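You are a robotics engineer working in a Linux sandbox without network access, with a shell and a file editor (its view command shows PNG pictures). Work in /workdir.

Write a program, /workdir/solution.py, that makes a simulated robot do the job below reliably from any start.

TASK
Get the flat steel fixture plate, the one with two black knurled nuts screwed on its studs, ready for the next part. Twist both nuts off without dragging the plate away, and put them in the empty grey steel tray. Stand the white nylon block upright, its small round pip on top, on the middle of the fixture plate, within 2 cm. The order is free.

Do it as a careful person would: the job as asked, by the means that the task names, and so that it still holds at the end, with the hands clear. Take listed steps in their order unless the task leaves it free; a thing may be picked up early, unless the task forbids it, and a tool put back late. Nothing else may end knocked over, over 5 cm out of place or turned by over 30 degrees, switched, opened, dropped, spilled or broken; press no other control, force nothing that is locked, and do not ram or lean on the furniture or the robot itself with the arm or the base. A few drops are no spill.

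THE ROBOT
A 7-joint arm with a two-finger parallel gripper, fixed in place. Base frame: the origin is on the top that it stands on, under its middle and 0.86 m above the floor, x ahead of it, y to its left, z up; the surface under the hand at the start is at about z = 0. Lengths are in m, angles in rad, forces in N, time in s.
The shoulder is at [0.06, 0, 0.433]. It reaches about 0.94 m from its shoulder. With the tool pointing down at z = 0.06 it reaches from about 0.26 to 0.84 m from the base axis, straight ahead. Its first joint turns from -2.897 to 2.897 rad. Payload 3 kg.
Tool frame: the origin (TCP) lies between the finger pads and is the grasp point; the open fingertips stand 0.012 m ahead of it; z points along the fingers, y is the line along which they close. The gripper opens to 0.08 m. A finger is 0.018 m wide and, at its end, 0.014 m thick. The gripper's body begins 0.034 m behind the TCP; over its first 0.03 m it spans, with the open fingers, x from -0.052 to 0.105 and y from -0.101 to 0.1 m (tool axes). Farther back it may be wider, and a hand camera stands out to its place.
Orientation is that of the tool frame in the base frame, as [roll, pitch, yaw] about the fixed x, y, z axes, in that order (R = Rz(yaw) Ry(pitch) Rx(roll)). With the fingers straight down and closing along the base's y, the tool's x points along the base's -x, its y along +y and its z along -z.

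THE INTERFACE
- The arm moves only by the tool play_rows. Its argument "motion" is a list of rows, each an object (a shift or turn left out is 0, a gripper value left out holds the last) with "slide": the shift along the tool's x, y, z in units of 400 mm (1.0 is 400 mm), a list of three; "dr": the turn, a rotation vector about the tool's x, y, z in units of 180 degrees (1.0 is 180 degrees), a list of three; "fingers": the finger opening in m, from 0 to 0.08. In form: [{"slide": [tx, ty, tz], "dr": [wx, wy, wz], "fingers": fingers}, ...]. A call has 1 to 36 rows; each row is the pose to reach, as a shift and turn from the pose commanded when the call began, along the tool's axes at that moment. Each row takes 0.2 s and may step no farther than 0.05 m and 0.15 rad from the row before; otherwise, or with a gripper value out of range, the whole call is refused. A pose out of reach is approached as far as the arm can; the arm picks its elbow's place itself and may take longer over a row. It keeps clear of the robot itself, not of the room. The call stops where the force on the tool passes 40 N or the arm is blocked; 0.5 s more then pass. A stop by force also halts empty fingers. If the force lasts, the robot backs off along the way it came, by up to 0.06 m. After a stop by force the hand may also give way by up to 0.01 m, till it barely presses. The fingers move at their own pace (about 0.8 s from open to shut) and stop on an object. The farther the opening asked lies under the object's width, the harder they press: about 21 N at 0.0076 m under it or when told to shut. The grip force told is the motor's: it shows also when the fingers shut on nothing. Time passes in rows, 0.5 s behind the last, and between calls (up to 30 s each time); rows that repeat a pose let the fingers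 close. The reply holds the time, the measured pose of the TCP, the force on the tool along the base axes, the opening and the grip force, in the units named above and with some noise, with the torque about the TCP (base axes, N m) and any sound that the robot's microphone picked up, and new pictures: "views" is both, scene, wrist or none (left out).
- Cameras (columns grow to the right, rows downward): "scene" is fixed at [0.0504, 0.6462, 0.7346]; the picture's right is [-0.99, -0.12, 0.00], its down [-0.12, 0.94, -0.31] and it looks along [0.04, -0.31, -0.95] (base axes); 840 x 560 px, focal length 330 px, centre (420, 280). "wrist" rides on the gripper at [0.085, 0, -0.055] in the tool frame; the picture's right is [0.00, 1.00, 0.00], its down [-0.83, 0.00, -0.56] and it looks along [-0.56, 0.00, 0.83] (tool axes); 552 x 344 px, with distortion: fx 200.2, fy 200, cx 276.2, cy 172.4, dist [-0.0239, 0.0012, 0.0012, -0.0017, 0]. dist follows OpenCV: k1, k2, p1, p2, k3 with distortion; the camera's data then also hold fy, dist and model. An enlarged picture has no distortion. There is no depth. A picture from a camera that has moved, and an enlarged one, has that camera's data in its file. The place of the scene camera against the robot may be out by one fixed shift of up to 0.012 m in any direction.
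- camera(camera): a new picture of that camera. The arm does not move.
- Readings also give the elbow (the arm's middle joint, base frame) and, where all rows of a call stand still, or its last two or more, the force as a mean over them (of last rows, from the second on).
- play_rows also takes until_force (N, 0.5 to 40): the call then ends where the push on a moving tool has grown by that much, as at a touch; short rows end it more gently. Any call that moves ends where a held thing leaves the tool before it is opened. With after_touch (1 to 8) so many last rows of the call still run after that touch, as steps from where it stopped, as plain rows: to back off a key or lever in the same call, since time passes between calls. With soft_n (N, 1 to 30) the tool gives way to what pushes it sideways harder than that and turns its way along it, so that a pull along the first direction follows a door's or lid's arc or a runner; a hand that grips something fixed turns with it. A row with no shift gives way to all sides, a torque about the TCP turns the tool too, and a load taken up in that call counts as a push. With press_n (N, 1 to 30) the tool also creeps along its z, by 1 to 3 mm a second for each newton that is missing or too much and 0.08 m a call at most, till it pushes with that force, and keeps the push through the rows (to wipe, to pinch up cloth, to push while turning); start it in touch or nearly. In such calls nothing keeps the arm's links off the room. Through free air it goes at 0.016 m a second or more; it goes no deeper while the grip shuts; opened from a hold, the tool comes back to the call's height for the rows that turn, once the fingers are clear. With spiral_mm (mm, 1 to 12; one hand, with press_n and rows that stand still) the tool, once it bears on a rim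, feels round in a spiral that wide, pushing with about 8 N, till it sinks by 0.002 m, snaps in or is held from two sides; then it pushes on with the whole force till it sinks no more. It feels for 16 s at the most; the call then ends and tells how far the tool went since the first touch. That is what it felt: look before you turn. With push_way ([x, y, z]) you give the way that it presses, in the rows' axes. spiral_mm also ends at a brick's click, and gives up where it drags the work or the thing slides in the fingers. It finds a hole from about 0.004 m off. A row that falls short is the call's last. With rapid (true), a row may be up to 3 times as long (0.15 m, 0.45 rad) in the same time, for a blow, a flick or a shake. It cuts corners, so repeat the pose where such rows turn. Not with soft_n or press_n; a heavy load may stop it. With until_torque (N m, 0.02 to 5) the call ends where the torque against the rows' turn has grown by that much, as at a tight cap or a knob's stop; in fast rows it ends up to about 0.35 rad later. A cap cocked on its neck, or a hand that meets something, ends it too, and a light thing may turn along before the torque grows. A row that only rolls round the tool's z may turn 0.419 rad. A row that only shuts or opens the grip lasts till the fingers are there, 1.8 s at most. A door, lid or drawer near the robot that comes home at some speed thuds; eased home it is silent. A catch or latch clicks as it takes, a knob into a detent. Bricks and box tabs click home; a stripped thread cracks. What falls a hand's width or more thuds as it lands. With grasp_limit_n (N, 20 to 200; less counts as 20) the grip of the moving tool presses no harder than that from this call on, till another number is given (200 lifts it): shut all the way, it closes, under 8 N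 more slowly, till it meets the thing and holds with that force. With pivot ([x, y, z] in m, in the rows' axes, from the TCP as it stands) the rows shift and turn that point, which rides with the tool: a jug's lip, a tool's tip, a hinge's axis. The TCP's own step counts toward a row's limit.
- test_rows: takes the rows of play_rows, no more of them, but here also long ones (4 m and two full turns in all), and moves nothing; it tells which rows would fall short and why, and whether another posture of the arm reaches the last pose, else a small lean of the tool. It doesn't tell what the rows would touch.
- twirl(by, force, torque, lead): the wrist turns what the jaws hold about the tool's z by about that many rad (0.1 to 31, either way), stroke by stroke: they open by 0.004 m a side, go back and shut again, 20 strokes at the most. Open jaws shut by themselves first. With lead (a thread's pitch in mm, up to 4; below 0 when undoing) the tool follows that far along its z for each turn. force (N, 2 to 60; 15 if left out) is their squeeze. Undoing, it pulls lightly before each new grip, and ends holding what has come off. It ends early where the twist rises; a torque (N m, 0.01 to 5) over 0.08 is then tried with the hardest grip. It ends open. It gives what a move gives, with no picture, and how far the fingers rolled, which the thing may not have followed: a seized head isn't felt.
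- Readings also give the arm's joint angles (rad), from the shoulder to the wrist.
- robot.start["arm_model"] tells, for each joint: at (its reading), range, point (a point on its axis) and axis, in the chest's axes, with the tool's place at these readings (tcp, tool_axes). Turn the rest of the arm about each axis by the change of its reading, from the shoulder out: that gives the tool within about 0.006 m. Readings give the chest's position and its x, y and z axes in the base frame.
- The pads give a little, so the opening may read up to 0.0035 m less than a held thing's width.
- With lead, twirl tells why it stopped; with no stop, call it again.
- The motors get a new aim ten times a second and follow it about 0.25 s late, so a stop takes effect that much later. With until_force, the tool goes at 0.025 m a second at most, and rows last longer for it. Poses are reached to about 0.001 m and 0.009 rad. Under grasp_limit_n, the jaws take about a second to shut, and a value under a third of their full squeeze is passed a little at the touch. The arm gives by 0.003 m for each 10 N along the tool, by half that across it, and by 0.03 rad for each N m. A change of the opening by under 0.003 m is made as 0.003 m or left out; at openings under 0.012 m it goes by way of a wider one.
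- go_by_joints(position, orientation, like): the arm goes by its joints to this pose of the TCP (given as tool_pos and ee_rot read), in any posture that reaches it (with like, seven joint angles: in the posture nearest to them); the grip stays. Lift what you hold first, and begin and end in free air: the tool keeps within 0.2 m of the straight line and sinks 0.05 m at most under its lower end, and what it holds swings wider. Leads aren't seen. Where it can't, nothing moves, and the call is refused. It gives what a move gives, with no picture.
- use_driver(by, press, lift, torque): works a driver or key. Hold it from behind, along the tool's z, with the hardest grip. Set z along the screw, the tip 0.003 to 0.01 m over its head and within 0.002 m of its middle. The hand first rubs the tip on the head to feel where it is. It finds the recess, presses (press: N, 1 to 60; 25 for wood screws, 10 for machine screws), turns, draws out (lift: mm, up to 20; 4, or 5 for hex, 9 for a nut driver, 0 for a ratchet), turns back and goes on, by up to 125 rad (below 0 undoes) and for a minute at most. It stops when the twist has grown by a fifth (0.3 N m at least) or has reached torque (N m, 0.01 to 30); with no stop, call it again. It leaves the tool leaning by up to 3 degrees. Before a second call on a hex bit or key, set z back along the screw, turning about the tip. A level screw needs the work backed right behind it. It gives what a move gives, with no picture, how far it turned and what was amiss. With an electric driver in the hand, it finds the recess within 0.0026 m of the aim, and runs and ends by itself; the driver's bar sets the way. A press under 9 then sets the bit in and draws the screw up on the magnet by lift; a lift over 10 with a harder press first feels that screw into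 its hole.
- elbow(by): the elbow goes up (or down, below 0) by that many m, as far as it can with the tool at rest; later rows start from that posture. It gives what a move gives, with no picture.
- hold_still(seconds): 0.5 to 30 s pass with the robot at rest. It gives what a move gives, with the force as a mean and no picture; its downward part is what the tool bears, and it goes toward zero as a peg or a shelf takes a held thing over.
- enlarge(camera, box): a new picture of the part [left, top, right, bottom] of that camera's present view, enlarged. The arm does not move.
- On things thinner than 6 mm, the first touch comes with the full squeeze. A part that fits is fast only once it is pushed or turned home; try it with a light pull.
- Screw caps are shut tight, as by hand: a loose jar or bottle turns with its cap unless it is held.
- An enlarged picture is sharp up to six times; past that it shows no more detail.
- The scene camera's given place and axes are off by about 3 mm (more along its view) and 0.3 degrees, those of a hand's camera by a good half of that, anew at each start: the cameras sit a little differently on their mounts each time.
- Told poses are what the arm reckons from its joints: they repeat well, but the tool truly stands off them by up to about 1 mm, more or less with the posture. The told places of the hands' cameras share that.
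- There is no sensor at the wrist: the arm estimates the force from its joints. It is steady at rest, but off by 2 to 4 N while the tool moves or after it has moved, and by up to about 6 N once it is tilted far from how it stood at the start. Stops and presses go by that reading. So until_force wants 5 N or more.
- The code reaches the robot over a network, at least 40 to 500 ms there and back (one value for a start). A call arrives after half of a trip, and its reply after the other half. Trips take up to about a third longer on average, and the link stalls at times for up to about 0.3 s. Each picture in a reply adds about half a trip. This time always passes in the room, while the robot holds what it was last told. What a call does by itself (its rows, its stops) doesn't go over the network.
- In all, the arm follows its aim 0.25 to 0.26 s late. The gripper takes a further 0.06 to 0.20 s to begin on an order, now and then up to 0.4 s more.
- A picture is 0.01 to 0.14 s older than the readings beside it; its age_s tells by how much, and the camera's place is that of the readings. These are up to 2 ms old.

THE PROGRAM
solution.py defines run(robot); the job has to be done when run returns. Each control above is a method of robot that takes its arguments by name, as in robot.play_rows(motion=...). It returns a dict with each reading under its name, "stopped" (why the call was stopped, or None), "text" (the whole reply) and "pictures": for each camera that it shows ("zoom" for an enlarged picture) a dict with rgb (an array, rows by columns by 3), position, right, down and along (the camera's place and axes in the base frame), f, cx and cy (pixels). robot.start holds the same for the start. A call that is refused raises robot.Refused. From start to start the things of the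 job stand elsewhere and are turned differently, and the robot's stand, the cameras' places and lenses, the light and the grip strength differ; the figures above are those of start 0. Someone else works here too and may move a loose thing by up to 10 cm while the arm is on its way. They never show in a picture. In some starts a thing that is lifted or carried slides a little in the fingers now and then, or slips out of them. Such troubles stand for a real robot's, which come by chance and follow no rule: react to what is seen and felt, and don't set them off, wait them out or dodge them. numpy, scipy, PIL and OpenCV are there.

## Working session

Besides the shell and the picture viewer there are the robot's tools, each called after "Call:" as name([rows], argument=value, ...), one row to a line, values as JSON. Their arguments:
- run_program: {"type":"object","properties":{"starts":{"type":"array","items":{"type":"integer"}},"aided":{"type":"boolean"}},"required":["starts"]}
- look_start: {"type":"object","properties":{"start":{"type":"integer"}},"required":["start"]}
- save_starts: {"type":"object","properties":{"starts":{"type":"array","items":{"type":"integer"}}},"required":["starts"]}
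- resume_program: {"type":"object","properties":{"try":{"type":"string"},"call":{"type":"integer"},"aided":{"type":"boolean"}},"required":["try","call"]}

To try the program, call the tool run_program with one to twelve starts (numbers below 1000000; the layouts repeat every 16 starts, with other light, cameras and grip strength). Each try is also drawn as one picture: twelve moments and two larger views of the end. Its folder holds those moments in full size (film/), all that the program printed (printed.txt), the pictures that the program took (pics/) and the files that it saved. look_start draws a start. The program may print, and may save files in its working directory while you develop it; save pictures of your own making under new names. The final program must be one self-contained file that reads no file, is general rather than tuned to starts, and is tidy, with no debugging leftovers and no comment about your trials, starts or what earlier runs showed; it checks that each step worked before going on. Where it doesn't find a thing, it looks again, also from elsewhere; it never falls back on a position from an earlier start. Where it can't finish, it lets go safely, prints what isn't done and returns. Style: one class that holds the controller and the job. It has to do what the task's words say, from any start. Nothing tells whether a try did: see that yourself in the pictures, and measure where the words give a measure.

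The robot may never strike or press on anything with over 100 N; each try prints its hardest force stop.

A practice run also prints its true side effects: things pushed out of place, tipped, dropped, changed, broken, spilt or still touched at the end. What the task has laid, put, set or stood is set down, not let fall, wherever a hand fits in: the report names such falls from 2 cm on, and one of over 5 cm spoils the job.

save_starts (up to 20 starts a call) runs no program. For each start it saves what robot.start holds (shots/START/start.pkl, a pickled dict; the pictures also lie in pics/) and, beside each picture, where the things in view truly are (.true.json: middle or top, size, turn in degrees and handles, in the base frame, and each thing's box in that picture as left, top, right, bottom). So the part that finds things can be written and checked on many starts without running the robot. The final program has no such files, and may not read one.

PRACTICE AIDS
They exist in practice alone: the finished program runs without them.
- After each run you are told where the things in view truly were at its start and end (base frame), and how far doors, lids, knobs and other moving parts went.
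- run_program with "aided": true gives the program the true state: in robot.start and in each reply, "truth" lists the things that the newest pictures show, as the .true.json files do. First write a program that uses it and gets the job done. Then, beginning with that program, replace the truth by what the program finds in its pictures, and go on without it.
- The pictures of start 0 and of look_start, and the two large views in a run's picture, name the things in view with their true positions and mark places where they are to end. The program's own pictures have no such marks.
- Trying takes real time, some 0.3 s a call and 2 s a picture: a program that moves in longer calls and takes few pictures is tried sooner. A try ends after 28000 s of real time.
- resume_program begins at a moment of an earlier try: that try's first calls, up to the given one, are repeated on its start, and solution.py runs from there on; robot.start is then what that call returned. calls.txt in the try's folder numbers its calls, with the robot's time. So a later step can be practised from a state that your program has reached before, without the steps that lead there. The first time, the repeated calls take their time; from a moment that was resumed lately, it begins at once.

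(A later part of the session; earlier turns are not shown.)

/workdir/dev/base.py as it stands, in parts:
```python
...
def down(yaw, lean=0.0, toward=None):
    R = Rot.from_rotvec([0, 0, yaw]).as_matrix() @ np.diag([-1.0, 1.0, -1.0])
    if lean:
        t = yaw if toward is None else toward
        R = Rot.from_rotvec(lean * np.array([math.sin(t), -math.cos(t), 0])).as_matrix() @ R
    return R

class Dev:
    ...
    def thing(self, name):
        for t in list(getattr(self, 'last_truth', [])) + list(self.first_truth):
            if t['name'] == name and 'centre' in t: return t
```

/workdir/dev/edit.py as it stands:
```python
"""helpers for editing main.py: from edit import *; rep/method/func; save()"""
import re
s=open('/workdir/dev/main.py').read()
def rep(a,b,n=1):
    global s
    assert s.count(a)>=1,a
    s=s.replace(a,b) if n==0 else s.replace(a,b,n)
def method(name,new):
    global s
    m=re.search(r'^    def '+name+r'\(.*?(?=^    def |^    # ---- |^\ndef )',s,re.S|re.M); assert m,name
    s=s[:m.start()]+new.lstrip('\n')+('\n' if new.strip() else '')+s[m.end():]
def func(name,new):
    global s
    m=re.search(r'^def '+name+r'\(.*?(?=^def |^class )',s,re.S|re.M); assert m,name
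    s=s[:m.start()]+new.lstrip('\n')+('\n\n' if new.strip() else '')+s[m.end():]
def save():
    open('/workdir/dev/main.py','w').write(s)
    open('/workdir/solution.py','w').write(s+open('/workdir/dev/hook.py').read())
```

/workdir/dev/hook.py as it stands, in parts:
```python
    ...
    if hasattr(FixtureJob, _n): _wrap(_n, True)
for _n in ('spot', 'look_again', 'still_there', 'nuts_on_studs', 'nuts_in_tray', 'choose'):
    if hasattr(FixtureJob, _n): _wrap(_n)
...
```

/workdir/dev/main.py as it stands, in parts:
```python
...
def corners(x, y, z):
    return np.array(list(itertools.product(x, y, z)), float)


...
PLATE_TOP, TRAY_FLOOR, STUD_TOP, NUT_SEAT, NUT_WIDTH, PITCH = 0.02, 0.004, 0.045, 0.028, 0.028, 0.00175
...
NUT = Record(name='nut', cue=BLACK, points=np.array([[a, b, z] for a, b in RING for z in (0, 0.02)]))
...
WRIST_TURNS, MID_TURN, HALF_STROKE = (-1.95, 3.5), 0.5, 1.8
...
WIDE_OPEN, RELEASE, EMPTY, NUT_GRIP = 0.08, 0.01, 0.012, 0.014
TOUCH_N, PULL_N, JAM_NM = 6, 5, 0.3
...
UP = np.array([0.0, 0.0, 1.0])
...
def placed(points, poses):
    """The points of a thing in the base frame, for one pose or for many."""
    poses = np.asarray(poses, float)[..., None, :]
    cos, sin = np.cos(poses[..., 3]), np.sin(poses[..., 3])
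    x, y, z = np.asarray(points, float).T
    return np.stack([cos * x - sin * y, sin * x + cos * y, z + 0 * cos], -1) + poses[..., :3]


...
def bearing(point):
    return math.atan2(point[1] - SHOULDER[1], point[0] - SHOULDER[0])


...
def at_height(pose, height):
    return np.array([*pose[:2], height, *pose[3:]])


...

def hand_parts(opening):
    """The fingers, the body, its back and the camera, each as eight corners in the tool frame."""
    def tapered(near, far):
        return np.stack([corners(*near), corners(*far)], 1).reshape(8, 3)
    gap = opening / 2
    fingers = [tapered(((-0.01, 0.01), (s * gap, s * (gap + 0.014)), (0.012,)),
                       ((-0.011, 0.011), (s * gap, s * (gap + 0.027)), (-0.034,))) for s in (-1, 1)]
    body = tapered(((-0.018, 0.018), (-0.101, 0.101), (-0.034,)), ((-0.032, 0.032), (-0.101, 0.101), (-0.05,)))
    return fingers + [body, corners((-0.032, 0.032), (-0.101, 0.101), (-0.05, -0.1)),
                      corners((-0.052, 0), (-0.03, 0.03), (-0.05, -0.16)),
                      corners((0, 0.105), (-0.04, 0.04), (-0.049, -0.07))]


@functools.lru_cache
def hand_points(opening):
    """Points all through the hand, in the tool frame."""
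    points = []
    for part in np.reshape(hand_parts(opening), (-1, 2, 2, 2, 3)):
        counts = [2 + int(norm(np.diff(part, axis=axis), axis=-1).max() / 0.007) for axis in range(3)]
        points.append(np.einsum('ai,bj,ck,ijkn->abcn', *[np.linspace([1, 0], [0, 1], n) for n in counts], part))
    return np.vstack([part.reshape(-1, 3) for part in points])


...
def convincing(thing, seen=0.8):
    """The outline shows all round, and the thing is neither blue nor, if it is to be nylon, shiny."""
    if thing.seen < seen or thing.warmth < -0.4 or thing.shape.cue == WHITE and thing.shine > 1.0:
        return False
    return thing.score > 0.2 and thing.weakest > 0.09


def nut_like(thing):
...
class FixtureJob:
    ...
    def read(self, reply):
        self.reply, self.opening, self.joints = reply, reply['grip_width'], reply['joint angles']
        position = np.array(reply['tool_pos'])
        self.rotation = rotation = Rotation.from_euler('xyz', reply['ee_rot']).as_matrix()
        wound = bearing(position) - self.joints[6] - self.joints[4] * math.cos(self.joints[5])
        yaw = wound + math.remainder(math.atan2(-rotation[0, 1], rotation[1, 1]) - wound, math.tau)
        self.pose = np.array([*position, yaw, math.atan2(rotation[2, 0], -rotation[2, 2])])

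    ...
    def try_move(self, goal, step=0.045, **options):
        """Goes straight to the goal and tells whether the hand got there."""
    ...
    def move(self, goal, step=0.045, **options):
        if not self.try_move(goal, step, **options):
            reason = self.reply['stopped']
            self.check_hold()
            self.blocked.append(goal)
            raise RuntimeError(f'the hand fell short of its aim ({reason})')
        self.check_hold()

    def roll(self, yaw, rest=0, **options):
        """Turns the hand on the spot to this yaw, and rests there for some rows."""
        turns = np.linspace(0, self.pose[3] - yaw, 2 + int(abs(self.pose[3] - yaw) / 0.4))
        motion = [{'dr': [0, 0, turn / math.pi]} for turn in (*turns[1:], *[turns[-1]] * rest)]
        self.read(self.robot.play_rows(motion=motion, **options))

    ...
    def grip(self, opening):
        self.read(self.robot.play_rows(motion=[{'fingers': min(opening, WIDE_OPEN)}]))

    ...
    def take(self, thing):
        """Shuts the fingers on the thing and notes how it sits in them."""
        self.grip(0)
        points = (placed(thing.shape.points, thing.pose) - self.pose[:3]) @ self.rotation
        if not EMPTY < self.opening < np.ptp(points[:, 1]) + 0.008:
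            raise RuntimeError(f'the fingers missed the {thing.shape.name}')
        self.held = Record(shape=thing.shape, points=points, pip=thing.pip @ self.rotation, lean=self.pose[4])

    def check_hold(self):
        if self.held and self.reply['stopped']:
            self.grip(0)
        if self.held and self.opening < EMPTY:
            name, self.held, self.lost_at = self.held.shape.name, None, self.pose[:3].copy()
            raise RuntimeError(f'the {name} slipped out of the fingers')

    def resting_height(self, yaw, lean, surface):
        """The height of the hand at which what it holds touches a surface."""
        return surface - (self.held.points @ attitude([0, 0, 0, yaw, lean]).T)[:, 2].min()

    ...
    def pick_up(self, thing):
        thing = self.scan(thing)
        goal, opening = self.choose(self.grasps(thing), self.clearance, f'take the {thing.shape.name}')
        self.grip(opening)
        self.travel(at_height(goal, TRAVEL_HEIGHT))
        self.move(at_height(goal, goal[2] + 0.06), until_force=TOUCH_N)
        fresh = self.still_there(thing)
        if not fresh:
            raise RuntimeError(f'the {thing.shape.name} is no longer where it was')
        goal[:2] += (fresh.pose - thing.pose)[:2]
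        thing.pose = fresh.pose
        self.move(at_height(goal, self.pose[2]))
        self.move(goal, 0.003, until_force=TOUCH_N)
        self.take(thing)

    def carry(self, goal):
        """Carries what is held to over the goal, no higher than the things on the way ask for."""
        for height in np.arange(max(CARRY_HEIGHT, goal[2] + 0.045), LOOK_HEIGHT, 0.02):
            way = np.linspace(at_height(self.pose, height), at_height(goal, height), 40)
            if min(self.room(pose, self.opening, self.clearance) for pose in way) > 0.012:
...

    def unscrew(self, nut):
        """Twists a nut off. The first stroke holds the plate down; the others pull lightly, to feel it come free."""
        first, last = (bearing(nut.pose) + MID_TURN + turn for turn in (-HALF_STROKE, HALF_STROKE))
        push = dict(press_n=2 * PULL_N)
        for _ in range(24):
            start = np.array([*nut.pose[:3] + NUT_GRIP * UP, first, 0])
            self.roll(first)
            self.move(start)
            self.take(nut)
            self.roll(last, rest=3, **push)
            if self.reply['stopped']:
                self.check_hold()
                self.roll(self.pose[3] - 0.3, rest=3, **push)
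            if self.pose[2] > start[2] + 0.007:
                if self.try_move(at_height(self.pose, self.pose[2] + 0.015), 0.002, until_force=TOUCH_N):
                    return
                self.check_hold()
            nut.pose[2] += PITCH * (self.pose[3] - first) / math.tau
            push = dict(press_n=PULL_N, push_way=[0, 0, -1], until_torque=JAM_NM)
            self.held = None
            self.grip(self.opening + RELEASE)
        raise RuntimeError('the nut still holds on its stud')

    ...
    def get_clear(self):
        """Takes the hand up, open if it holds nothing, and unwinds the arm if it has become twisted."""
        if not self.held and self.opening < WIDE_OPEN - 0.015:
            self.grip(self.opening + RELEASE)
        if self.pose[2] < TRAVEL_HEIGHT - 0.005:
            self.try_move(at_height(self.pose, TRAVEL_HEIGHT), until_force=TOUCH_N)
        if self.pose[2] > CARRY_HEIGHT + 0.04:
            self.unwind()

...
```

```bash
cd /workdir/dev; cp main.py main_019.py; ls ../ | head -30; ls ../tries 2>/dev/null | tail -12; cat L.sh; grep -h "roll " $(ls -d ../*/019_start*/log.txt) | awk '{print}' | head -40
```

```text
dev
pics
runs
shots
solution.py
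start0
view
#!/bin/bash
grep -v "^ *v[0-9]\|< spot\|survey\|next_step True" /workdir/runs/$1/log.txt | sed 's/ seen[0-9.]* w[-0-9.]* sp[0-9.]*//g; s/the force on the tool changed.*/TOUCH/' | cut -c1-${2:-140}
    roll 101.1 [0.4679, 0.4659, 0.0429, 3.1526, 0.003] [0.3, -2.3, 9.7] -0.11 [0.4, 1.0, 0.4, 1.8, -0.7, 0.5, -1.9]
    roll 113.2 [0.4668, 0.4653, 0.0441, 3.1596, 0.0] [0.2, 2.3, -5.4] -0.08 [0.4, 1.0, 0.4, 1.8, -0.7, 0.5, -1.9]
    roll 125.1 [0.4661, 0.4649, 0.0444, 3.1576, 0.003] [-2.5, 1.7, -5.9] -0.07 [0.4, 1.0, 0.4, 1.8, -0.8, 0.6, -1.8]
    roll 138.1 [0.466, 0.4651, 0.046, 3.1576, 0.003] [-3.6, -1.2, -5.7] -0.26 [0.4, 1.0, 0.5, 1.8, -0.8, 0.6, -1.8]
    roll 150.9 [0.4664, 0.4653, 0.0465, 3.1516, 0.004] [0.9, 1.8, -6.2] -0.05 [0.4, 1.0, 0.5, 1.8, -0.8, 0.6, -1.8]
    roll 162.5 [0.4651, 0.4639, 0.0483, 3.1606, -0.002] [-4.2, 1.6, -5.6] -0.04 [0.3, 1.0, 0.5, 1.8, -0.8, 0.6, -1.8]
    roll 175.6 [0.4664, 0.4649, 0.0484, 3.1536, 0.003] [-1.5, -1.4, -5.7] -0.01 [0.3, 1.0, 0.5, 1.8, -0.8, 0.6, -1.8]
    roll 187.8 [0.4669, 0.4656, 0.0497, 3.1556, 0.003] [-0.3, 3.5, -5.4] -0.05 [0.3, 1.0, 0.5, 1.8, -0.8, 0.6, -1.8]
    roll 202.3 [0.4666, 0.4653, 0.0508, 3.1486, 0.002] [-3.4, 1.9, -3.9] -0.14 [0.3, 1.0, 0.5, 1.8, -0.8, 0.6, -1.8]
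    roll 214.8 [0.4662, 0.4653, 0.0526, 3.1516, 0.001] [-3.4, -0.4, -4.7] -0.1 [0.3, 1.0, 0.5, 1.8, -0.8, 0.6, -1.8]
    roll 226.8 [0.4657, 0.4659, 0.0602, 3.1526, 0.005] [-0.5, 3.2, -1.6] -0.04 [0.3, 1.0, 0.5, 1.8, -0.8, 0.6, -1.8]
    roll 307.4 [0.4086, 0.4093, 0.0424, 3.1626, 0.002] [-5.9, -1.1, 11.1] 0.02 [0.3, 0.9, 0.4, 2.1, -0.9, 0.4, -1.6]
    roll 319.4 [0.4097, 0.4092, 0.0442, 3.1556, 0.005] [-1.2, 3.0, -6.3] 0.0 [0.3, 0.9, 0.5, 2.1, -0.9, 0.4, -1.6]
    roll 331.3 [0.4096, 0.4084, 0.0451, 3.1696, 0.001] [-4.7, 3.1, -5.7] 0.05 [0.3, 0.9, 0.5, 2.1, -1.0, 0.4, -1.7]
    roll 343.2 [0.4101, 0.4083, 0.0453, 3.1676, 0.005] [-1.0, -2.2, -4.2] -0.01 [0.3, 0.9, 0.5, 2.1, -1.0, 0.4, -1.6]
    roll 356.3 [0.4108, 0.4089, 0.047, 3.1576, 0.003] [-0.9, 3.8, -4.9] 0.01 [0.3, 0.9, 0.5, 2.1, -1.0, 0.4, -1.6]
    roll 367.8 [0.41, 0.4087, 0.0478, 3.1606, 0.004] [-0.6, 2.3, -5.4] -0.03 [0.3, 0.9, 0.5, 2.1, -1.0, 0.4, -1.6]
    roll 379.1 [0.4097, 0.4087, 0.0488, 3.1666, 0.007] [-1.4, 3.5, -4.3] 0.0 [0.3, 0.9, 0.5, 2.1, -1.0, 0.4, -1.6]
    roll 390.7 [0.4091, 0.4076, 0.0494, 3.1626, 0.002] [-4.0, -1.6, -5.5] -0.01 [0.3, 0.9, 0.5, 2.1, -1.0, 0.5, -1.6]
    roll 405.0 [0.4108, 0.4094, 0.0505, 3.1606, 0.005] [0.3, 2.3, -7.0] -0.09 [0.3, 0.9, 0.5, 2.1, -1.0, 0.5, -1.6]
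    roll 419.2 [0.4093, 0.4091, 0.0518, 3.1676, 0.002] [-4.3, 0.9, -4.3] -0.02 [0.3, 0.9, 0.5, 2.1, -1.0, 0.5, -1.6]
    roll 431.9 [0.4098, 0.4097, 0.0617, 3.1626, 0.0] [-0.5, 0.3, -1.4] 0.0 [0.3, 0.8, 0.5, 2.1, -1.0, 0.5, -1.6]
    roll 92.7 [0.4663, 0.4668, 0.0431, 3.1496, 0.0] [-6.7, -6.0, 10.0] -0.11 [0.3, 1.0, 0.5, 1.8, -0.9, 0.6, -1.8]
    roll 102.5 [0.4671, 0.4663, 0.0435, 3.1476, 0.002] [-0.8, -0.2, -6.6] -0.11 [0.3, 1.0, 0.5, 1.8, -0.9, 0.6, -1.8]
    roll 112.8 [0.4662, 0.4666, 0.045, 3.1596, 0.002] [-4.2, -2.6, -5.6] 0.06 [0.3, 1.0, 0.5, 1.8, -0.9, 0.6, -1.8]
    roll 125.2 [0.4658, 0.4654, 0.0463, 3.1586, -0.004] [-4.9, 0.5, -6.3] -0.18 [0.3, 1.0, 0.5, 1.8, -0.9, 0.6, -1.8]
    roll 135.7 [0.4671, 0.4657, 0.0473, 3.1556, 0.002] [-2.0, -1.3, -5.2] -0.04 [0.3, 1.0, 0.5, 1.8, -0.9, 0.6, -1.8]
    roll 146.3 [0.4665, 0.4654, 0.0476, 3.1596, 0.002] [-2.6, -0.3, -5.3] 0.02 [0.3, 1.0, 0.5, 1.8, -0.9, 0.6, -1.8]
    roll 157.0 [0.4682, 0.466, 0.0488, 3.1576, 0.0] [-1.8, -5.2, -4.1] 0.01 [0.3, 1.0, 0.5, 1.8, -0.9, 0.6, -1.8]
    roll 168.6 [0.4669, 0.4665, 0.0496, 3.1536, 0.002] [0.9, 2.3, -6.0] -0.05 [0.3, 1.0, 0.5, 1.8, -0.9, 0.6, -1.8]
    roll 178.8 [0.466, 0.4658, 0.0518, 3.1636, 0.0] [-4.4, -0.5, -3.6] -0.02 [0.3, 1.0, 0.5, 1.8, -0.9, 0.6, -1.8]
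    roll 188.9 [0.4678, 0.4659, 0.0521, 3.1556, 0.001] [-0.9, 0.3, -4.7] -0.02 [0.3, 1.0, 0.5, 1.8, -0.8, 0.6, -1.8]
    roll 198.5 [0.4673, 0.4666, 0.0612, 3.1486, -0.002] [-0.2, -1.2, -1.7] -0.05 [0.3, 1.0, 0.5, 1.8, -0.8, 0.6, -1.8]
    roll 266.5 [0.4094, 0.4095, 0.0421, 3.1626, 0.0] [-10.1, -3.7, 10.7] -0.02 [0.3, 0.9, 0.5, 2.1, -1.0, 0.4, -1.6]
    roll 276.4 [0.4094, 0.4086, 0.0436, 3.1676, 0.001] [-5.1, -0.1, -4.1] -0.02 [0.3, 0.9, 0.5, 2.1, -1.0, 0.4, -1.6]
    roll 286.9 [0.4105, 0.4071, 0.0447, 3.1646, 0.0] [-3.4, -2.5, -5.6] 0.0 [0.3, 0.9, 0.5, 2.1, -1.0, 0.4, -1.6]
    roll 296.9 [0.412, 0.4092, 0.0455, 3.1606, -0.002] [-1.0, -0.7, -6.2] -0.04 [0.3, 0.9, 0.5, 2.1, -1.0, 0.5, -1.6]
    roll 306.9 [0.4109, 0.4077, 0.0471, 3.1606, 0.0] [-4.0, -1.1, -5.3] 0.09 [0.3, 0.9, 0.5, 2.1, -1.0, 0.5, -1.6]
    roll 317.6 [0.411, 0.4082, 0.0485, 3.1676, 0.003] [-4.9, -3.0, -3.8] -0.06 [0.3, 0.9, 0.5, 2.1, -1.0, 0.4, -1.6]
    roll 330.1 [0.4105, 0.4087, 0.0491, 3.1676, 0.003] [-3.5, -1.7, -6.0] 0.06 [0.3, 0.9, 0.5, 2.1, -1.0, 0.4, -1.6]
```

```bash
cd /workdir/dev; grep -n "roll \|STOP\|> \|! " ../runs/019_start167/log.txt | cut -c1-150 | sed -n 1,200p | grep -n "" | sed -n 20,100p | cut -d: -f3-
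```

```text
    roll 146.3 [0.4665, 0.4654, 0.0476, 3.1596, 0.002] [-2.6, -0.3, -5.3] 0.02 [0.3, 1.0, 0.5, 1.8, -0.9, 0.6, -1.8]
  > take [NUT[0.4677, 0.4664, 0.034, 0.0]] t 151.7
    roll 157.0 [0.4682, 0.466, 0.0488, 3.1576, 0.0] [-1.8, -5.2, -4.1] 0.01 [0.3, 1.0, 0.5, 1.8, -0.9, 0.6, -1.8]
  > take [NUT[0.4677, 0.4664, 0.035, 0.0]] t 162.5
    roll 168.6 [0.4669, 0.4665, 0.0496, 3.1536, 0.002] [0.9, 2.3, -6.0] -0.05 [0.3, 1.0, 0.5, 1.8, -0.9, 0.6, -1.8]
  > take [NUT[0.4677, 0.4664, 0.036, 0.0]] t 173.9
    roll 178.8 [0.466, 0.4658, 0.0518, 3.1636, 0.0] [-4.4, -0.5, -3.6] -0.02 [0.3, 1.0, 0.5, 1.8, -0.9, 0.6, -1.8]
  > take [NUT[0.4677, 0.4664, 0.037, 0.0]] t 184.0
    roll 188.9 [0.4678, 0.4659, 0.0521, 3.1556, 0.001] [-0.9, 0.3, -4.7] -0.02 [0.3, 1.0, 0.5, 1.8, -0.8, 0.6, -1.8]
  > take [NUT[0.4677, 0.4664, 0.038, 0.0]] t 193.6
    roll 198.5 [0.4673, 0.4666, 0.0612, 3.1486, -0.002] [-0.2, -1.2, -1.7] -0.05 [0.3, 1.0, 0.5, 1.8, -0.8, 0.6, -1.8]
 > lead_away [NUT[0.4677, 0.4664, 0.038, 0.0]] t 200.8
> store_nut [] t 202.8
 > carry [[0.5652, 0.564, 0.018, 3.932, 0.0]] t 202.8
 > set_down [[0.5652, 0.564, 0.018, 3.932, 0.0]] t 209.5
    STOP 218.6 [0.5658, 0.5647, 0.0177, 3.9306, 0.002] w 0.0277 F [-1.6, 0.7, 1.6] stopped in row 18: the force on the tool changed by as much as w
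> take_next [] t 222.2
  > survey [[0.6152, 0.6152, 0.0, 0.7817]; 0.1100] t 230.3
 > reach_for_nut [NUT[0.4113, 0.4093, 0.028, 0.0]] t 250.6
 > unscrew [NUT[0.4118, 0.4089, 0.028, 0.0]] t 258.4
  > take [NUT[0.4118, 0.4089, 0.028, 0.0]] t 261.4
    roll 266.5 [0.4094, 0.4095, 0.0421, 3.1626, 0.0] [-10.1, -3.7, 10.7] -0.02 [0.3, 0.9, 0.5, 2.1, -1.0, 0.4, -1.6]
  > take [NUT[0.4118, 0.4089, 0.029, 0.0]] t 271.4
    roll 276.4 [0.4094, 0.4086, 0.0436, 3.1676, 0.001] [-5.1, -0.1, -4.1] -0.02 [0.3, 0.9, 0.5, 2.1, -1.0, 0.4, -1.6]
  > take [NUT[0.4118, 0.4089, 0.03, 0.0]] t 281.7
    roll 286.9 [0.4105, 0.4071, 0.0447, 3.1646, 0.0] [-3.4, -2.5, -5.6] 0.0 [0.3, 0.9, 0.5, 2.1, -1.0, 0.4, -1.6]
  > take [NUT[0.4118, 0.4089, 0.031, 0.0]] t 292.0
    roll 296.9 [0.412, 0.4092, 0.0455, 3.1606, -0.002] [-1.0, -0.7, -6.2] -0.04 [0.3, 0.9, 0.5, 2.1, -1.0, 0.5, -1.6]
  > take [NUT[0.4118, 0.4089, 0.032, 0.0]] t 302.0
    roll 306.9 [0.4109, 0.4077, 0.0471, 3.1606, 0.0] [-4.0, -1.1, -5.3] 0.09 [0.3, 0.9, 0.5, 2.1, -1.0, 0.5, -1.6]
  > take [NUT[0.4118, 0.4089, 0.033, 0.0]] t 312.5
    roll 317.6 [0.411, 0.4082, 0.0485, 3.1676, 0.003] [-4.9, -3.0, -3.8] -0.06 [0.3, 0.9, 0.5, 2.1, -1.0, 0.4, -1.6]
  > take [NUT[0.4118, 0.4089, 0.034, 0.0]] t 323.1
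    roll 330.1 [0.4105, 0.4087, 0.0491, 3.1676, 0.003] [-3.5, -1.7, -6.0] 0.06 [0.3, 0.9, 0.5, 2.1, -1.0, 0.4, -1.6]
  > take [NUT[0.4118, 0.4089, 0.035, 0.0]] t 335.8
    roll 343.2 [0.4103, 0.4086, 0.0496, 3.1636, 0.002] [-2.0, -0.9, -4.8] -0.08 [0.3, 0.9, 0.5, 2.1, -1.0, 0.5, -1.6]
  > take [NUT[0.4118, 0.4089, 0.036, 0.0]] t 348.4
    roll 354.0 [0.4107, 0.4093, 0.0506, 3.1606, 0.002] [-1.4, -0.6, -4.5] 0.04 [0.3, 0.9, 0.5, 2.1, -1.0, 0.5, -1.6]
  > take [NUT[0.4118, 0.4089, 0.037, 0.0]] t 358.7
    roll 364.9 [0.4106, 0.4093, 0.0522, 3.1636, 0.0] [-3.3, -2.4, -5.9] 0.05 [0.3, 0.9, 0.5, 2.1, -1.0, 0.5, -1.6]
  > take [NUT[0.4118, 0.4089, 0.038, 0.0]] t 370.4
    roll 375.7 [0.4106, 0.4086, 0.0588, 3.1646, 0.0] [-3.7, 0.0, -2.7] -0.06 [0.3, 0.8, 0.5, 2.1, -1.0, 0.5, -1.6]
  > take [NUT[0.4118, 0.4089, 0.039, 0.0]] t 380.6
  ! take RuntimeError('the fingers missed the nut')
 ! unscrew RuntimeError('the fingers missed the nut')
! take_next RuntimeError('the fingers missed the nut')
> get_clear [] t 381.9
> take_next [] t 388.6
  > survey [[0.6152, 0.615, 0.0, 0.7817]; 0.1100] t 392.5
 > find_stray_nut [[NUT[0.5645, 0.5635, 0.004, 1.5708] s0.48/0.04 seen1.00 w0.05 sp0.77]] t 412.8
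  > survey [[0.5652, 0.564, 0.0]; 0.1300] t 412.8
  > survey [[0.6786, 0.6907, 0.0]; 0.1300] t 425.4
  > survey [[0.5122, 0.7256, 0.0]; 0.1300] t 441.0
  > survey [[0.3988, 0.599, 0.0]; 0.1300] t 455.5
  > survey [[0.4518, 0.4374, 0.0]; 0.1300] t 471.2
 > pick_up [NUT[0.4254, 0.4005, 0.02, 0.5236] s0.53/0.26 seen1.00 w0.02 sp0.61] t 488.6
  > scan [NUT[0.4254, 0.4005, 0.02, 0.5236] s0.53/0.26 seen1.00 w0.02 sp0.61] t 488.6
  > take [NUT[0.4266, 0.4002, 0.02, 0.5236]] t 519.5
> store_nut [] t 525.2
 > carry [[0.5897, 0.6009, 0.0231, 3.9233, 0.3]] t 525.2
 ! carry RuntimeError('the hand fell short of its aim (None)')
! store_nut RuntimeError('the hand fell short of its aim (None)')
> get_clear [] t 527.9
   STOP 529.1 [0.4265, 0.3992, 0.0784, 0.5266, -0.002] w 0.0312 F [-3.7, 0.5, -15.8] stopped in row 1: the force on the tool changed by as much as
> store_nut [] t 529.1
 > carry [[0.5897, 0.6009, 0.0231, 3.9233, 0.3]] t 529.1
 ! carry RuntimeError('the hand fell short of its aim (None)')
! store_nut RuntimeError('the hand fell short of its aim (None)')
> get_clear [] t 535.3
> store_nut [] t 539.2
 > carry [[0.6038, 0.5811, 0.0231, 3.5233, 0.3]] t 539.2
 > set_down [[0.6038, 0.5811, 0.0231, 3.5233, 0.3]] t 543.4
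    STOP 551.2 [0.603, 0.5819, 0.024, 3.5228, 0.299] w 0.0199 F [0.3, -0.1, 0.3] stopped in row 34: the force on the tool changed by as much as wa
> take_next [] t 554.9
  > survey [[0.6156, 0.6154, 0.0, 0.7817]; 0.1100] t 561.4
   > find [[rec]; [0.4389, 0.4364, 0.0, 0.7896]] t 581.6
 > look_at_block [] t 589.5
  > find [[rec; rec; rec]; [0.4889, 0.479, 0.0, 1.9199]] t 589.5
  > survey [[0.4904, 0.7188, 0.0, 3.9168]; 0.0700] t 593.2
 > pick_up [BLOCK[0.4904, 0.7178, 0.0, 3.9168] s0.79/0.66 seen1.00 w0.04 sp0.64] t 607.1
  > scan [BLOCK[0.4904, 0.7178, 0.0, 3.9168] s0.79/0.66 seen1.00 w0.04 sp0.64] t 607.1
```

```bash
cd /workdir/dev; cat > rise.py <<'E'
import glob,re,numpy as np,pickle
# rise of each stroke over its start height
allr=[]
for f in sorted(glob.glob('../runs/01[6-9]_start*/log.txt')):
    L=open(f).read().split('\n'); seq=[]; z=None
    for l in L:
        m=re.search(r'> take \[NUT\[([-\d., ]+)\]',l)
        if m: z=float(m.group(1).split(',')[2])+0.014
        m=re.search(r'roll [\d.]+ \[([-\d., ]+)\] \[([-\d., ]+)\]',l)
        if m and z is not None:
            p=[float(v) for v in m.group(1).split(',')]; F=[float(v) for v in m.group(2).split(',')]
            seq.append((p[2]-z,F[2],z))
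        if 'lead_away' in l or '> store_nut' in l or '! unscrew' in l:
            if seq: print(f.split('/')[2][:14], len(seq), ' '.join(f'{1000*a:.1f}' for a,b,c in seq[1:]), '| z0',f'{seq[-1][2]:.4f}', 'F',seq[-1][1])
            seq=[]
E
python rise.py
```

```text
016_start213 11 0.3 1.6 0.8 1.8 1.1 0.7 0.5 0.9 1.0 16.5 | z0 0.0520 F -1.3
016_start213 11 1.5 0.7 1.0 0.7 0.6 0.9 0.5 1.2 1.0 14.6 | z0 0.0520 F -2.6
016_start215 17 0.8 0.9 0.8 0.6 0.6 0.5 1.2 1.1 1.0 1.3 0.9 0.8 1.4 1.2 1.3 17.1 | z0 0.0525 F -1.2
016_start215 15 0.7 0.3 1.0 0.0 -0.1 0.3 0.4 0.9 0.5 0.5 0.6 1.5 8.0 10.7 | z0 0.0525 F -3.5
016_start219 13 1.7 1.6 1.6 1.6 1.5 1.7 1.3 1.2 1.5 0.8 5.2 33.2 | z0 0.0525 F -0.4
016_start219 11 1.6 1.0 1.7 1.9 0.9 2.2 1.0 1.0 1.2 31.7 | z0 0.0520 F -0.2
016_start223 11 0.9 1.1 1.3 1.8 1.6 0.6 1.3 1.0 1.0 15.7 | z0 0.0520 F -2.3
016_start225 11 1.4 2.0 0.2 1.0 0.7 0.9 0.8 1.4 1.2 16.8 | z0 0.0520 F -0.1
016_start225 11 1.0 1.2 0.6 1.0 1.4 0.7 0.7 1.4 1.1 17.3 | z0 0.0520 F -0.5
016_start227 11 0.4 1.0 0.3 0.8 0.9 0.6 1.1 1.0 0.6 10.4 | z0 0.0520 F -0.1
016_start227 11 1.1 1.2 1.5 0.6 1.0 1.2 0.9 0.2 1.3 15.6 | z0 0.0520 F 0.0
016_start230 13 0.7 0.9 1.1 0.8 1.0 0.3 0.5 1.6 0.8 0.7 3.7 13.3 | z0 0.0527 F -0.9
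016_start230 14 1.0 1.0 1.5 0.9 1.0 0.6 1.0 1.0 0.8 6.5 0.6 0.4 10.6 | z0 0.0531 F -1.1
016_start234 12 1.0 0.4 0.6 0.9 0.2 0.6 1.0 1.2 1.2 0.7 11.9 | z0 0.0518 F -0.7
016_start234 11 1.0 0.8 0.5 0.4 1.1 0.9 0.6 0.5 1.3 10.1 | z0 0.0520 F -2.2
016_start237 13 0.4 1.8 0.4 0.4 1.1 0.9 0.9 0.8 0.5 0.5 1.3 9.1 | z0 0.0520 F -1.0
016_start237 11 0.5 1.0 1.3 0.7 1.0 0.6 0.5 0.8 1.3 9.5 | z0 0.0520 F -1.6
016_start238 19 0.3 0.8 1.4 1.0 0.9 1.6 0.9 1.4 0.0 -0.1 1.1 0.8 3.8 2.7 5.7 0.2 0.2 25.1 | z0 0.0525 F -0.9
016_start238 17 1.3 1.0 0.9 -0.2 -0.3 1.5 1.4 1.3 0.4 0.4 0.9 -0.1 -0.2 1.4 9.6 13.5 | z0 0.0518 F -1.1
017_start239 15 1.5 1.2 0.9 1.3 0.6 0.8 0.8 1.3 1.0 0.9 5.5 0.1 0.0 13.7 | z0 0.0529 F -2.2
017_start239 14 0.7 1.3 1.5 0.5 0.2 0.8 1.4 0.3 0.7 5.6 -0.1 -0.2 7.7 | z0 0.0530 F -2.4
017_start240 12 1.2 1.2 1.2 0.9 0.8 1.7 1.7 1.5 1.7 1.4 20.7 | z0 0.0517 F 2.5
017_start240 12 1.1 1.4 0.8 0.7 0.9 0.6 0.9 1.5 1.1 29.1 38.2 | z0 0.0520 F 1.8
017_start241 11 1.0 1.4 2.4 1.8 1.6 0.8 1.4 0.5 1.1 11.6 | z0 0.0520 F 0.1
017_start241 11 1.4 0.9 1.7 1.1 1.4 1.1 1.1 1.3 1.0 18.6 | z0 0.0520 F 0.0
017_start242 12 0.6 0.4 1.4 1.7 1.4 0.8 0.9 0.8 1.0 4.5 11.6 | z0 0.0530 F -2.9
017_start242 12 0.7 1.3 1.1 1.4 1.7 1.0 1.1 0.6 1.2 5.1 7.2 | z0 0.0530 F -3.9
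017_start243 11 1.2 0.8 1.0 1.1 1.3 1.2 1.1 1.4 0.9 17.6 | z0 0.0520 F -1.5
017_start243 12 1.3 1.6 1.1 1.2 1.3 0.6 1.4 0.9 1.0 2.0 7.3 | z0 0.0520 F -0.6
017_start244 13 1.1 1.1 0.4 1.4 -0.2 -0.2 0.7 0.9 0.9 0.9 3.8 8.9 | z0 0.0516 F -0.2
017_start244 14 0.6 0.2 1.9 1.0 -0.3 -0.4 0.2 0.1 1.6 0.9 0.9 0.7 7.1 | z0 0.0516 F -1.3
017_start246 11 0.9 0.6 0.7 1.7 0.2 0.9 1.1 1.5 0.6 10.3 | z0 0.0520 F -0.4
017_start246 11 0.7 1.2 1.4 0.4 1.1 0.9 1.2 0.5 1.1 9.6 | z0 0.0520 F -1.6
017_start248 11 0.8 1.0 0.8 1.1 0.8 1.0 0.9 0.8 0.8 17.5 | z0 0.0520 F -1.2
017_start248 11 1.0 1.3 1.1 0.6 0.5 0.4 0.4 0.4 1.4 10.5 | z0 0.0520 F -0.9
017_start249 12 1.1 0.4 0.3 1.7 1.1 1.0 0.9 1.1 1.2 1.3 12.4 | z0 0.0518 F -1.4
017_start249 11 0.9 1.0 0.4 1.0 1.2 0.4 1.4 0.8 1.0 12.4 | z0 0.0520 F -0.9
017_start252 11 0.6 1.7 1.8 0.5 1.5 1.3 0.9 0.9 1.1 22.9 | z0 0.0520 F -0.8
017_start252 11 1.0 0.9 0.3 1.1 1.1 0.4 0.6 1.6 0.8 18.7 | z0 0.0520 F -0.9
017_start255 15 1.4 0.8 0.9 0.7 0.9 1.1 0.9 0.3 0.7 2.0 5.0 0.5 0.4 20.9 | z0 0.0525 F -0.2
017_start255 11 1.1 1.2 0.7 0.6 1.2 0.6 0.9 0.8 0.6 9.3 | z0 0.0520 F -1.5
017_start271 11 0.6 1.5 0.8 1.8 1.2 1.1 1.4 1.6 0.9 8.0 | z0 0.0520 F -1.7
017_start271 14 1.4 1.1 1.2 0.1 1.2 0.5 0.7 0.5 1.0 5.5 0.1 0.1 17.1 | z0 0.0530 F -2.3
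019_start101 11 1.1 0.4 1.0 0.5 1.3 0.4 0.7 0.8 1.6 8.2 | z0 0.0520 F -1.6
019_start101 11 1.2 1.1 0.3 1.0 0.8 0.8 0.4 0.5 0.8 9.7 | z0 0.0520 F -1.4
019_start167 11 0.5 1.0 1.3 1.3 0.6 0.8 0.6 1.8 1.1 9.2 | z0 0.0520 F -1.7
019_start167 11 0.6 0.7 0.5 1.1 1.5 1.1 0.6 0.6 1.2 6.8 | z0 0.0520 F -2.7
019_start180 11 0.9 1.5 0.7 0.8 0.6 0.9 1.8 0.6 1.1 25.0 | z0 0.0520 F 0.4
019_start180 11 1.8 0.7 1.2 0.4 1.0 0.9 1.5 1.2 1.5 17.7 | z0 0.0520 F -2.3
019_start240 13 0.6 1.1 1.3 0.7 0.6 1.9 0.8 1.2 1.4 1.1 1.8 37.0 | z0 0.0524 F -0.6
019_start240 11 0.5 1.0 1.1 0.9 1.1 0.2 1.4 1.0 1.2 30.8 | z0 0.0520 F -0.2
019_start243 11 1.4 0.4 0.7 1.2 0.5 1.2 1.1 1.4 1.0 8.0 | z0 0.0520 F -1.9
019_start243 11 1.5 1.4 1.6 0.6 1.0 1.5 1.1 1.2 0.9 11.4 | z0 0.0520 F -2.3
019_start259 11 1.5 1.4 0.3 0.2 0.3 0.7 1.0 0.8 0.7 14.0 | z0 0.0520 F -0.5
019_start259 11 0.6 1.5 0.4 0.3 1.1 0.6 0.7 0.6 1.5 13.2 | z0 0.0520 F -1.1
019_start267 11 1.5 0.6 1.2 0.4 0.7 1.0 0.6 0.9 1.3 32.9 | z0 0.0520 F 1.8
019_start267 11 2.0 0.4 0.5 0.9 1.0 1.1 1.4 0.7 1.0 29.9 | z0 0.0520 F -1.2
019_start271 11 1.3 1.0 1.9 0.9 0.8 1.4 1.4 1.5 1.2 9.3 | z0 0.0520 F -1.8
019_start271 11 0.7 1.1 0.9 1.7 0.9 2.1 1.0 1.1 0.9 8.4 | z0 0.0520 F -1.5
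019_start287 12 1.1 0.9 0.3 0.3 1.2 1.2 0.7 0.7 1.6 0.7 7.7 | z0 0.0520 F -1.6
019_start287 12 0.7 2.1 0.8 0.7 0.7 0.6 1.2 0.8 0.3 1.6 7.6 | z0 0.0519 F -0.9
019_start44 12 0.7 1.2 1.5 0.8 0.8 0.5 1.0 0.1 1.5 37.5 49.6 | z0 0.0520 F -0.7
019_start44 14 1.5 0.6 1.3 1.8 1.4 0.9 1.3 0.5 0.5 1.7 1.3 28.3 39.2 | z0 0.0524 F 1.3
```

```bash
cd /workdir/dev; cat > e20.py <<'E'
from edit import *
func('hand_parts','''
def hand_parts(opening):
    """The fingers, the body, its back, the camera and the gap to be shut, each as eight corners in the tool frame."""
    def tapered(near, far):
        return np.stack([corners(*near), corners(*far)], 1).reshape(8, 3)
    gap = opening / 2
    fingers = [tapered(((-0.01, 0.01), (s * gap, s * (gap + 0.014)), (0.012,)),
                       ((-0.011, 0.011), (s * gap, s * (gap + 0.027)), (-0.034,))) for s in (-1, 1)]
    body = tapered(((-0.018, 0.018), (-0.101, 0.101), (-0.034,)), ((-0.032, 0.032), (-0.101, 0.101), (-0.05,)))
    return fingers + [body, corners((-0.032, 0.032), (-0.101, 0.101), (-0.05, -0.1)),
                      corners((-0.052, 0), (-0.03, 0.03), (-0.05, -0.16)),
                      corners((0, 0.105), (-0.04, 0.04), (-0.049, -0.07)),
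                      corners((-0.01, 0.01), (-gap, gap), (0, 0.012))]
''')
rep('''        self.grip(0)
        points = (placed(thing.shape.points, thing.pose) - self.pose[:3]) @ self.rotation
''','''        self.grip(0)
        self.lost_at = self.pose[:3].copy()
        points = (placed(thing.shape.points, thing.pose) - self.pose[:3]) @ self.rotation
''')
rep('''    def resting_height(self''','''    def lifts_free(self, start):
        """Whether what was taken at the start pose comes up with a light pull; if not, the hand goes back down."""
        self.try_move(at_height(self.pose, self.pose[2] + 0.02), 0.002, until_force=TOUCH_N)
        self.check_hold()
        if self.pose[2] > start[2] + 0.012:
            return True
        self.try_move(at_height(self.pose, start[2]), 0.002, until_force=2 * TOUCH_N)
        return False

    def release(self):
        self.held = None
        self.grip(self.opening + RELEASE)

    def resting_height(self''')
rep('''            return False
        self.held = None
        self.grip(self.opening + RELEASE)
        self.move(at_height(self.pose, self.pose[2] + 0.06), 0.015)''','''            return False
        self.release()
        self.move(at_height(self.pose, self.pose[2] + 0.06), 0.015)''')
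rep('''        self.move(goal, 0.003, until_force=TOUCH_N)
        self.take(thing)
''','''        self.move(goal, 0.003, until_force=TOUCH_N)
        self.take(thing)
        if not self.lifts_free(goal):
            self.release()
            self.blocked.append(goal)
            raise RuntimeError(f'the {thing.shape.name} does not come up')
''')
method('unscrew','''
    def unscrew(self, nut):
        """Twists a nut off. The first stroke holds the plate down; the others pull lightly, to feel it come free."""
        first, last = (bearing(nut.pose) + MID_TURN + turn for turn in (-HALF_STROKE, HALF_STROKE))
        push = dict(press_n=2 * PULL_N)
        for _ in range(24):
            start = np.array([*nut.pose[:3] + NUT_GRIP * UP, first, 0])
            self.roll(first)
            self.move(start)
            self.take(nut)
            self.roll(last, rest=5, **push)
            if self.reply['stopped']:
                self.check_hold()
                self.roll(self.pose[3] - 0.3, rest=5, **push)
            if self.pose[2] > start[2] + 0.0035 and self.lifts_free(start):
                return
            nut.pose[2] += PITCH * (self.pose[3] - first) / math.tau
            push = dict(press_n=PULL_N, push_way=[0, 0, -1], until_torque=JAM_NM)
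            self.release()
        raise RuntimeError('the nut still holds on its stud')
''')
rep('''        if not self.held and self.opening < WIDE_OPEN - 0.015:
            self.grip(self.opening + RELEASE)''','''        if not self.held and self.opening < WIDE_OPEN - 0.015:
            self.release()''')
save()
E
python e20.py; diff main_019.py main.py; python -c "import ast;ast.parse(open('/workdir/solution.py').read())"; sed -i "s/for _n in ('spot', 'look_again', 'still_there'/for _n in ('lifts_free', 'spot', 'look_again', 'still_there'/" hook.py; python -c "
from edit import *; save()"
```

```text
139c139
<     """The fingers, the body, its back and the camera, each as eight corners in the tool frame."""
---
>     """The fingers, the body, its back, the camera and the gap to be shut, each as eight corners in the tool frame."""
148c148,149
<                       corners((0, 0.105), (-0.04, 0.04), (-0.049, -0.07))]
---
>                       corners((0, 0.105), (-0.04, 0.04), (-0.049, -0.07)),
>                       corners((-0.01, 0.01), (-gap, gap), (0, 0.012))]
151d151
< @functools.lru_cache
635a636
>         self.lost_at = self.pose[:3].copy()
647a649,661
>     def lifts_free(self, start):
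>         """Whether what was taken at the start pose comes up with a light pull; if not, the hand goes back down."""
>         self.try_move(at_height(self.pose, self.pose[2] + 0.02), 0.002, until_force=TOUCH_N)
>         self.check_hold()
>         if self.pose[2] > start[2] + 0.012:
>             return True
>         self.try_move(at_height(self.pose, start[2]), 0.002, until_force=2 * TOUCH_N)
>         return False
> 
>     def release(self):
>         self.held = None
>         self.grip(self.opening + RELEASE)
> 
663,664c677
<         self.held = None
<         self.grip(self.opening + RELEASE)
---
>         self.release()
696a710,713
>         if not self.lifts_free(goal):
>             self.release()
>             self.blocked.append(goal)
>             raise RuntimeError(f'the {thing.shape.name} does not come up')
730c747
<             self.roll(last, rest=3, **push)
---
>             self.roll(last, rest=5, **push)
733,737c750,752
<                 self.roll(self.pose[3] - 0.3, rest=3, **push)
<             if self.pose[2] > start[2] + 0.007:
<                 if self.try_move(at_height(self.pose, self.pose[2] + 0.015), 0.002, until_force=TOUCH_N):
<                     return
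<                 self.check_hold()
---
>                 self.roll(self.pose[3] - 0.3, rest=5, **push)
>             if self.pose[2] > start[2] + 0.0035 and self.lifts_free(start):
>                 return
740,741c755
<             self.held = None
<             self.grip(self.opening + RELEASE)
---
>             self.release()
847c861
<             self.grip(self.opening + RELEASE)
---
>             self.release()
```

```bash
cd /workdir/dev; python - <<'E'
from edit import *
rep('def hand_points(opening):','@functools.lru_cache\ndef hand_points(opening):')
save()
E
sed -n 136,162p main.py; awk 'length>120' main.py
```

```text
def hand_parts(opening):
    """The fingers, the body, its back, the camera and the gap to be shut, each as eight corners in the tool frame."""
    def tapered(near, far):
        return np.stack([corners(*near), corners(*far)], 1).reshape(8, 3)
    gap = opening / 2
    fingers = [tapered(((-0.01, 0.01), (s * gap, s * (gap + 0.014)), (0.012,)),
                       ((-0.011, 0.011), (s * gap, s * (gap + 0.027)), (-0.034,))) for s in (-1, 1)]
    body = tapered(((-0.018, 0.018), (-0.101, 0.101), (-0.034,)), ((-0.032, 0.032), (-0.101, 0.101), (-0.05,)))
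    return fingers + [body, corners((-0.032, 0.032), (-0.101, 0.101), (-0.05, -0.1)),
                      corners((-0.052, 0), (-0.03, 0.03), (-0.05, -0.16)),
                      corners((0, 0.105), (-0.04, 0.04), (-0.049, -0.07)),
                      corners((-0.01, 0.01), (-gap, gap), (0, 0.012))]


@functools.lru_cache
def hand_points(opening):
    """Points all through the hand, in the tool frame."""
    points = []
    for part in np.reshape(hand_parts(opening), (-1, 2, 2, 2, 3)):
        counts = [2 + int(norm(np.diff(part, axis=axis), axis=-1).max() / 0.007) for axis in range(3)]
        points.append(np.einsum('ai,bj,ck,ijkn->abcn', *[np.linspace([1, 0], [0, 1], n) for n in counts], part))
    return np.vstack([part.reshape(-1, 3) for part in points])


def project(view, points):
```

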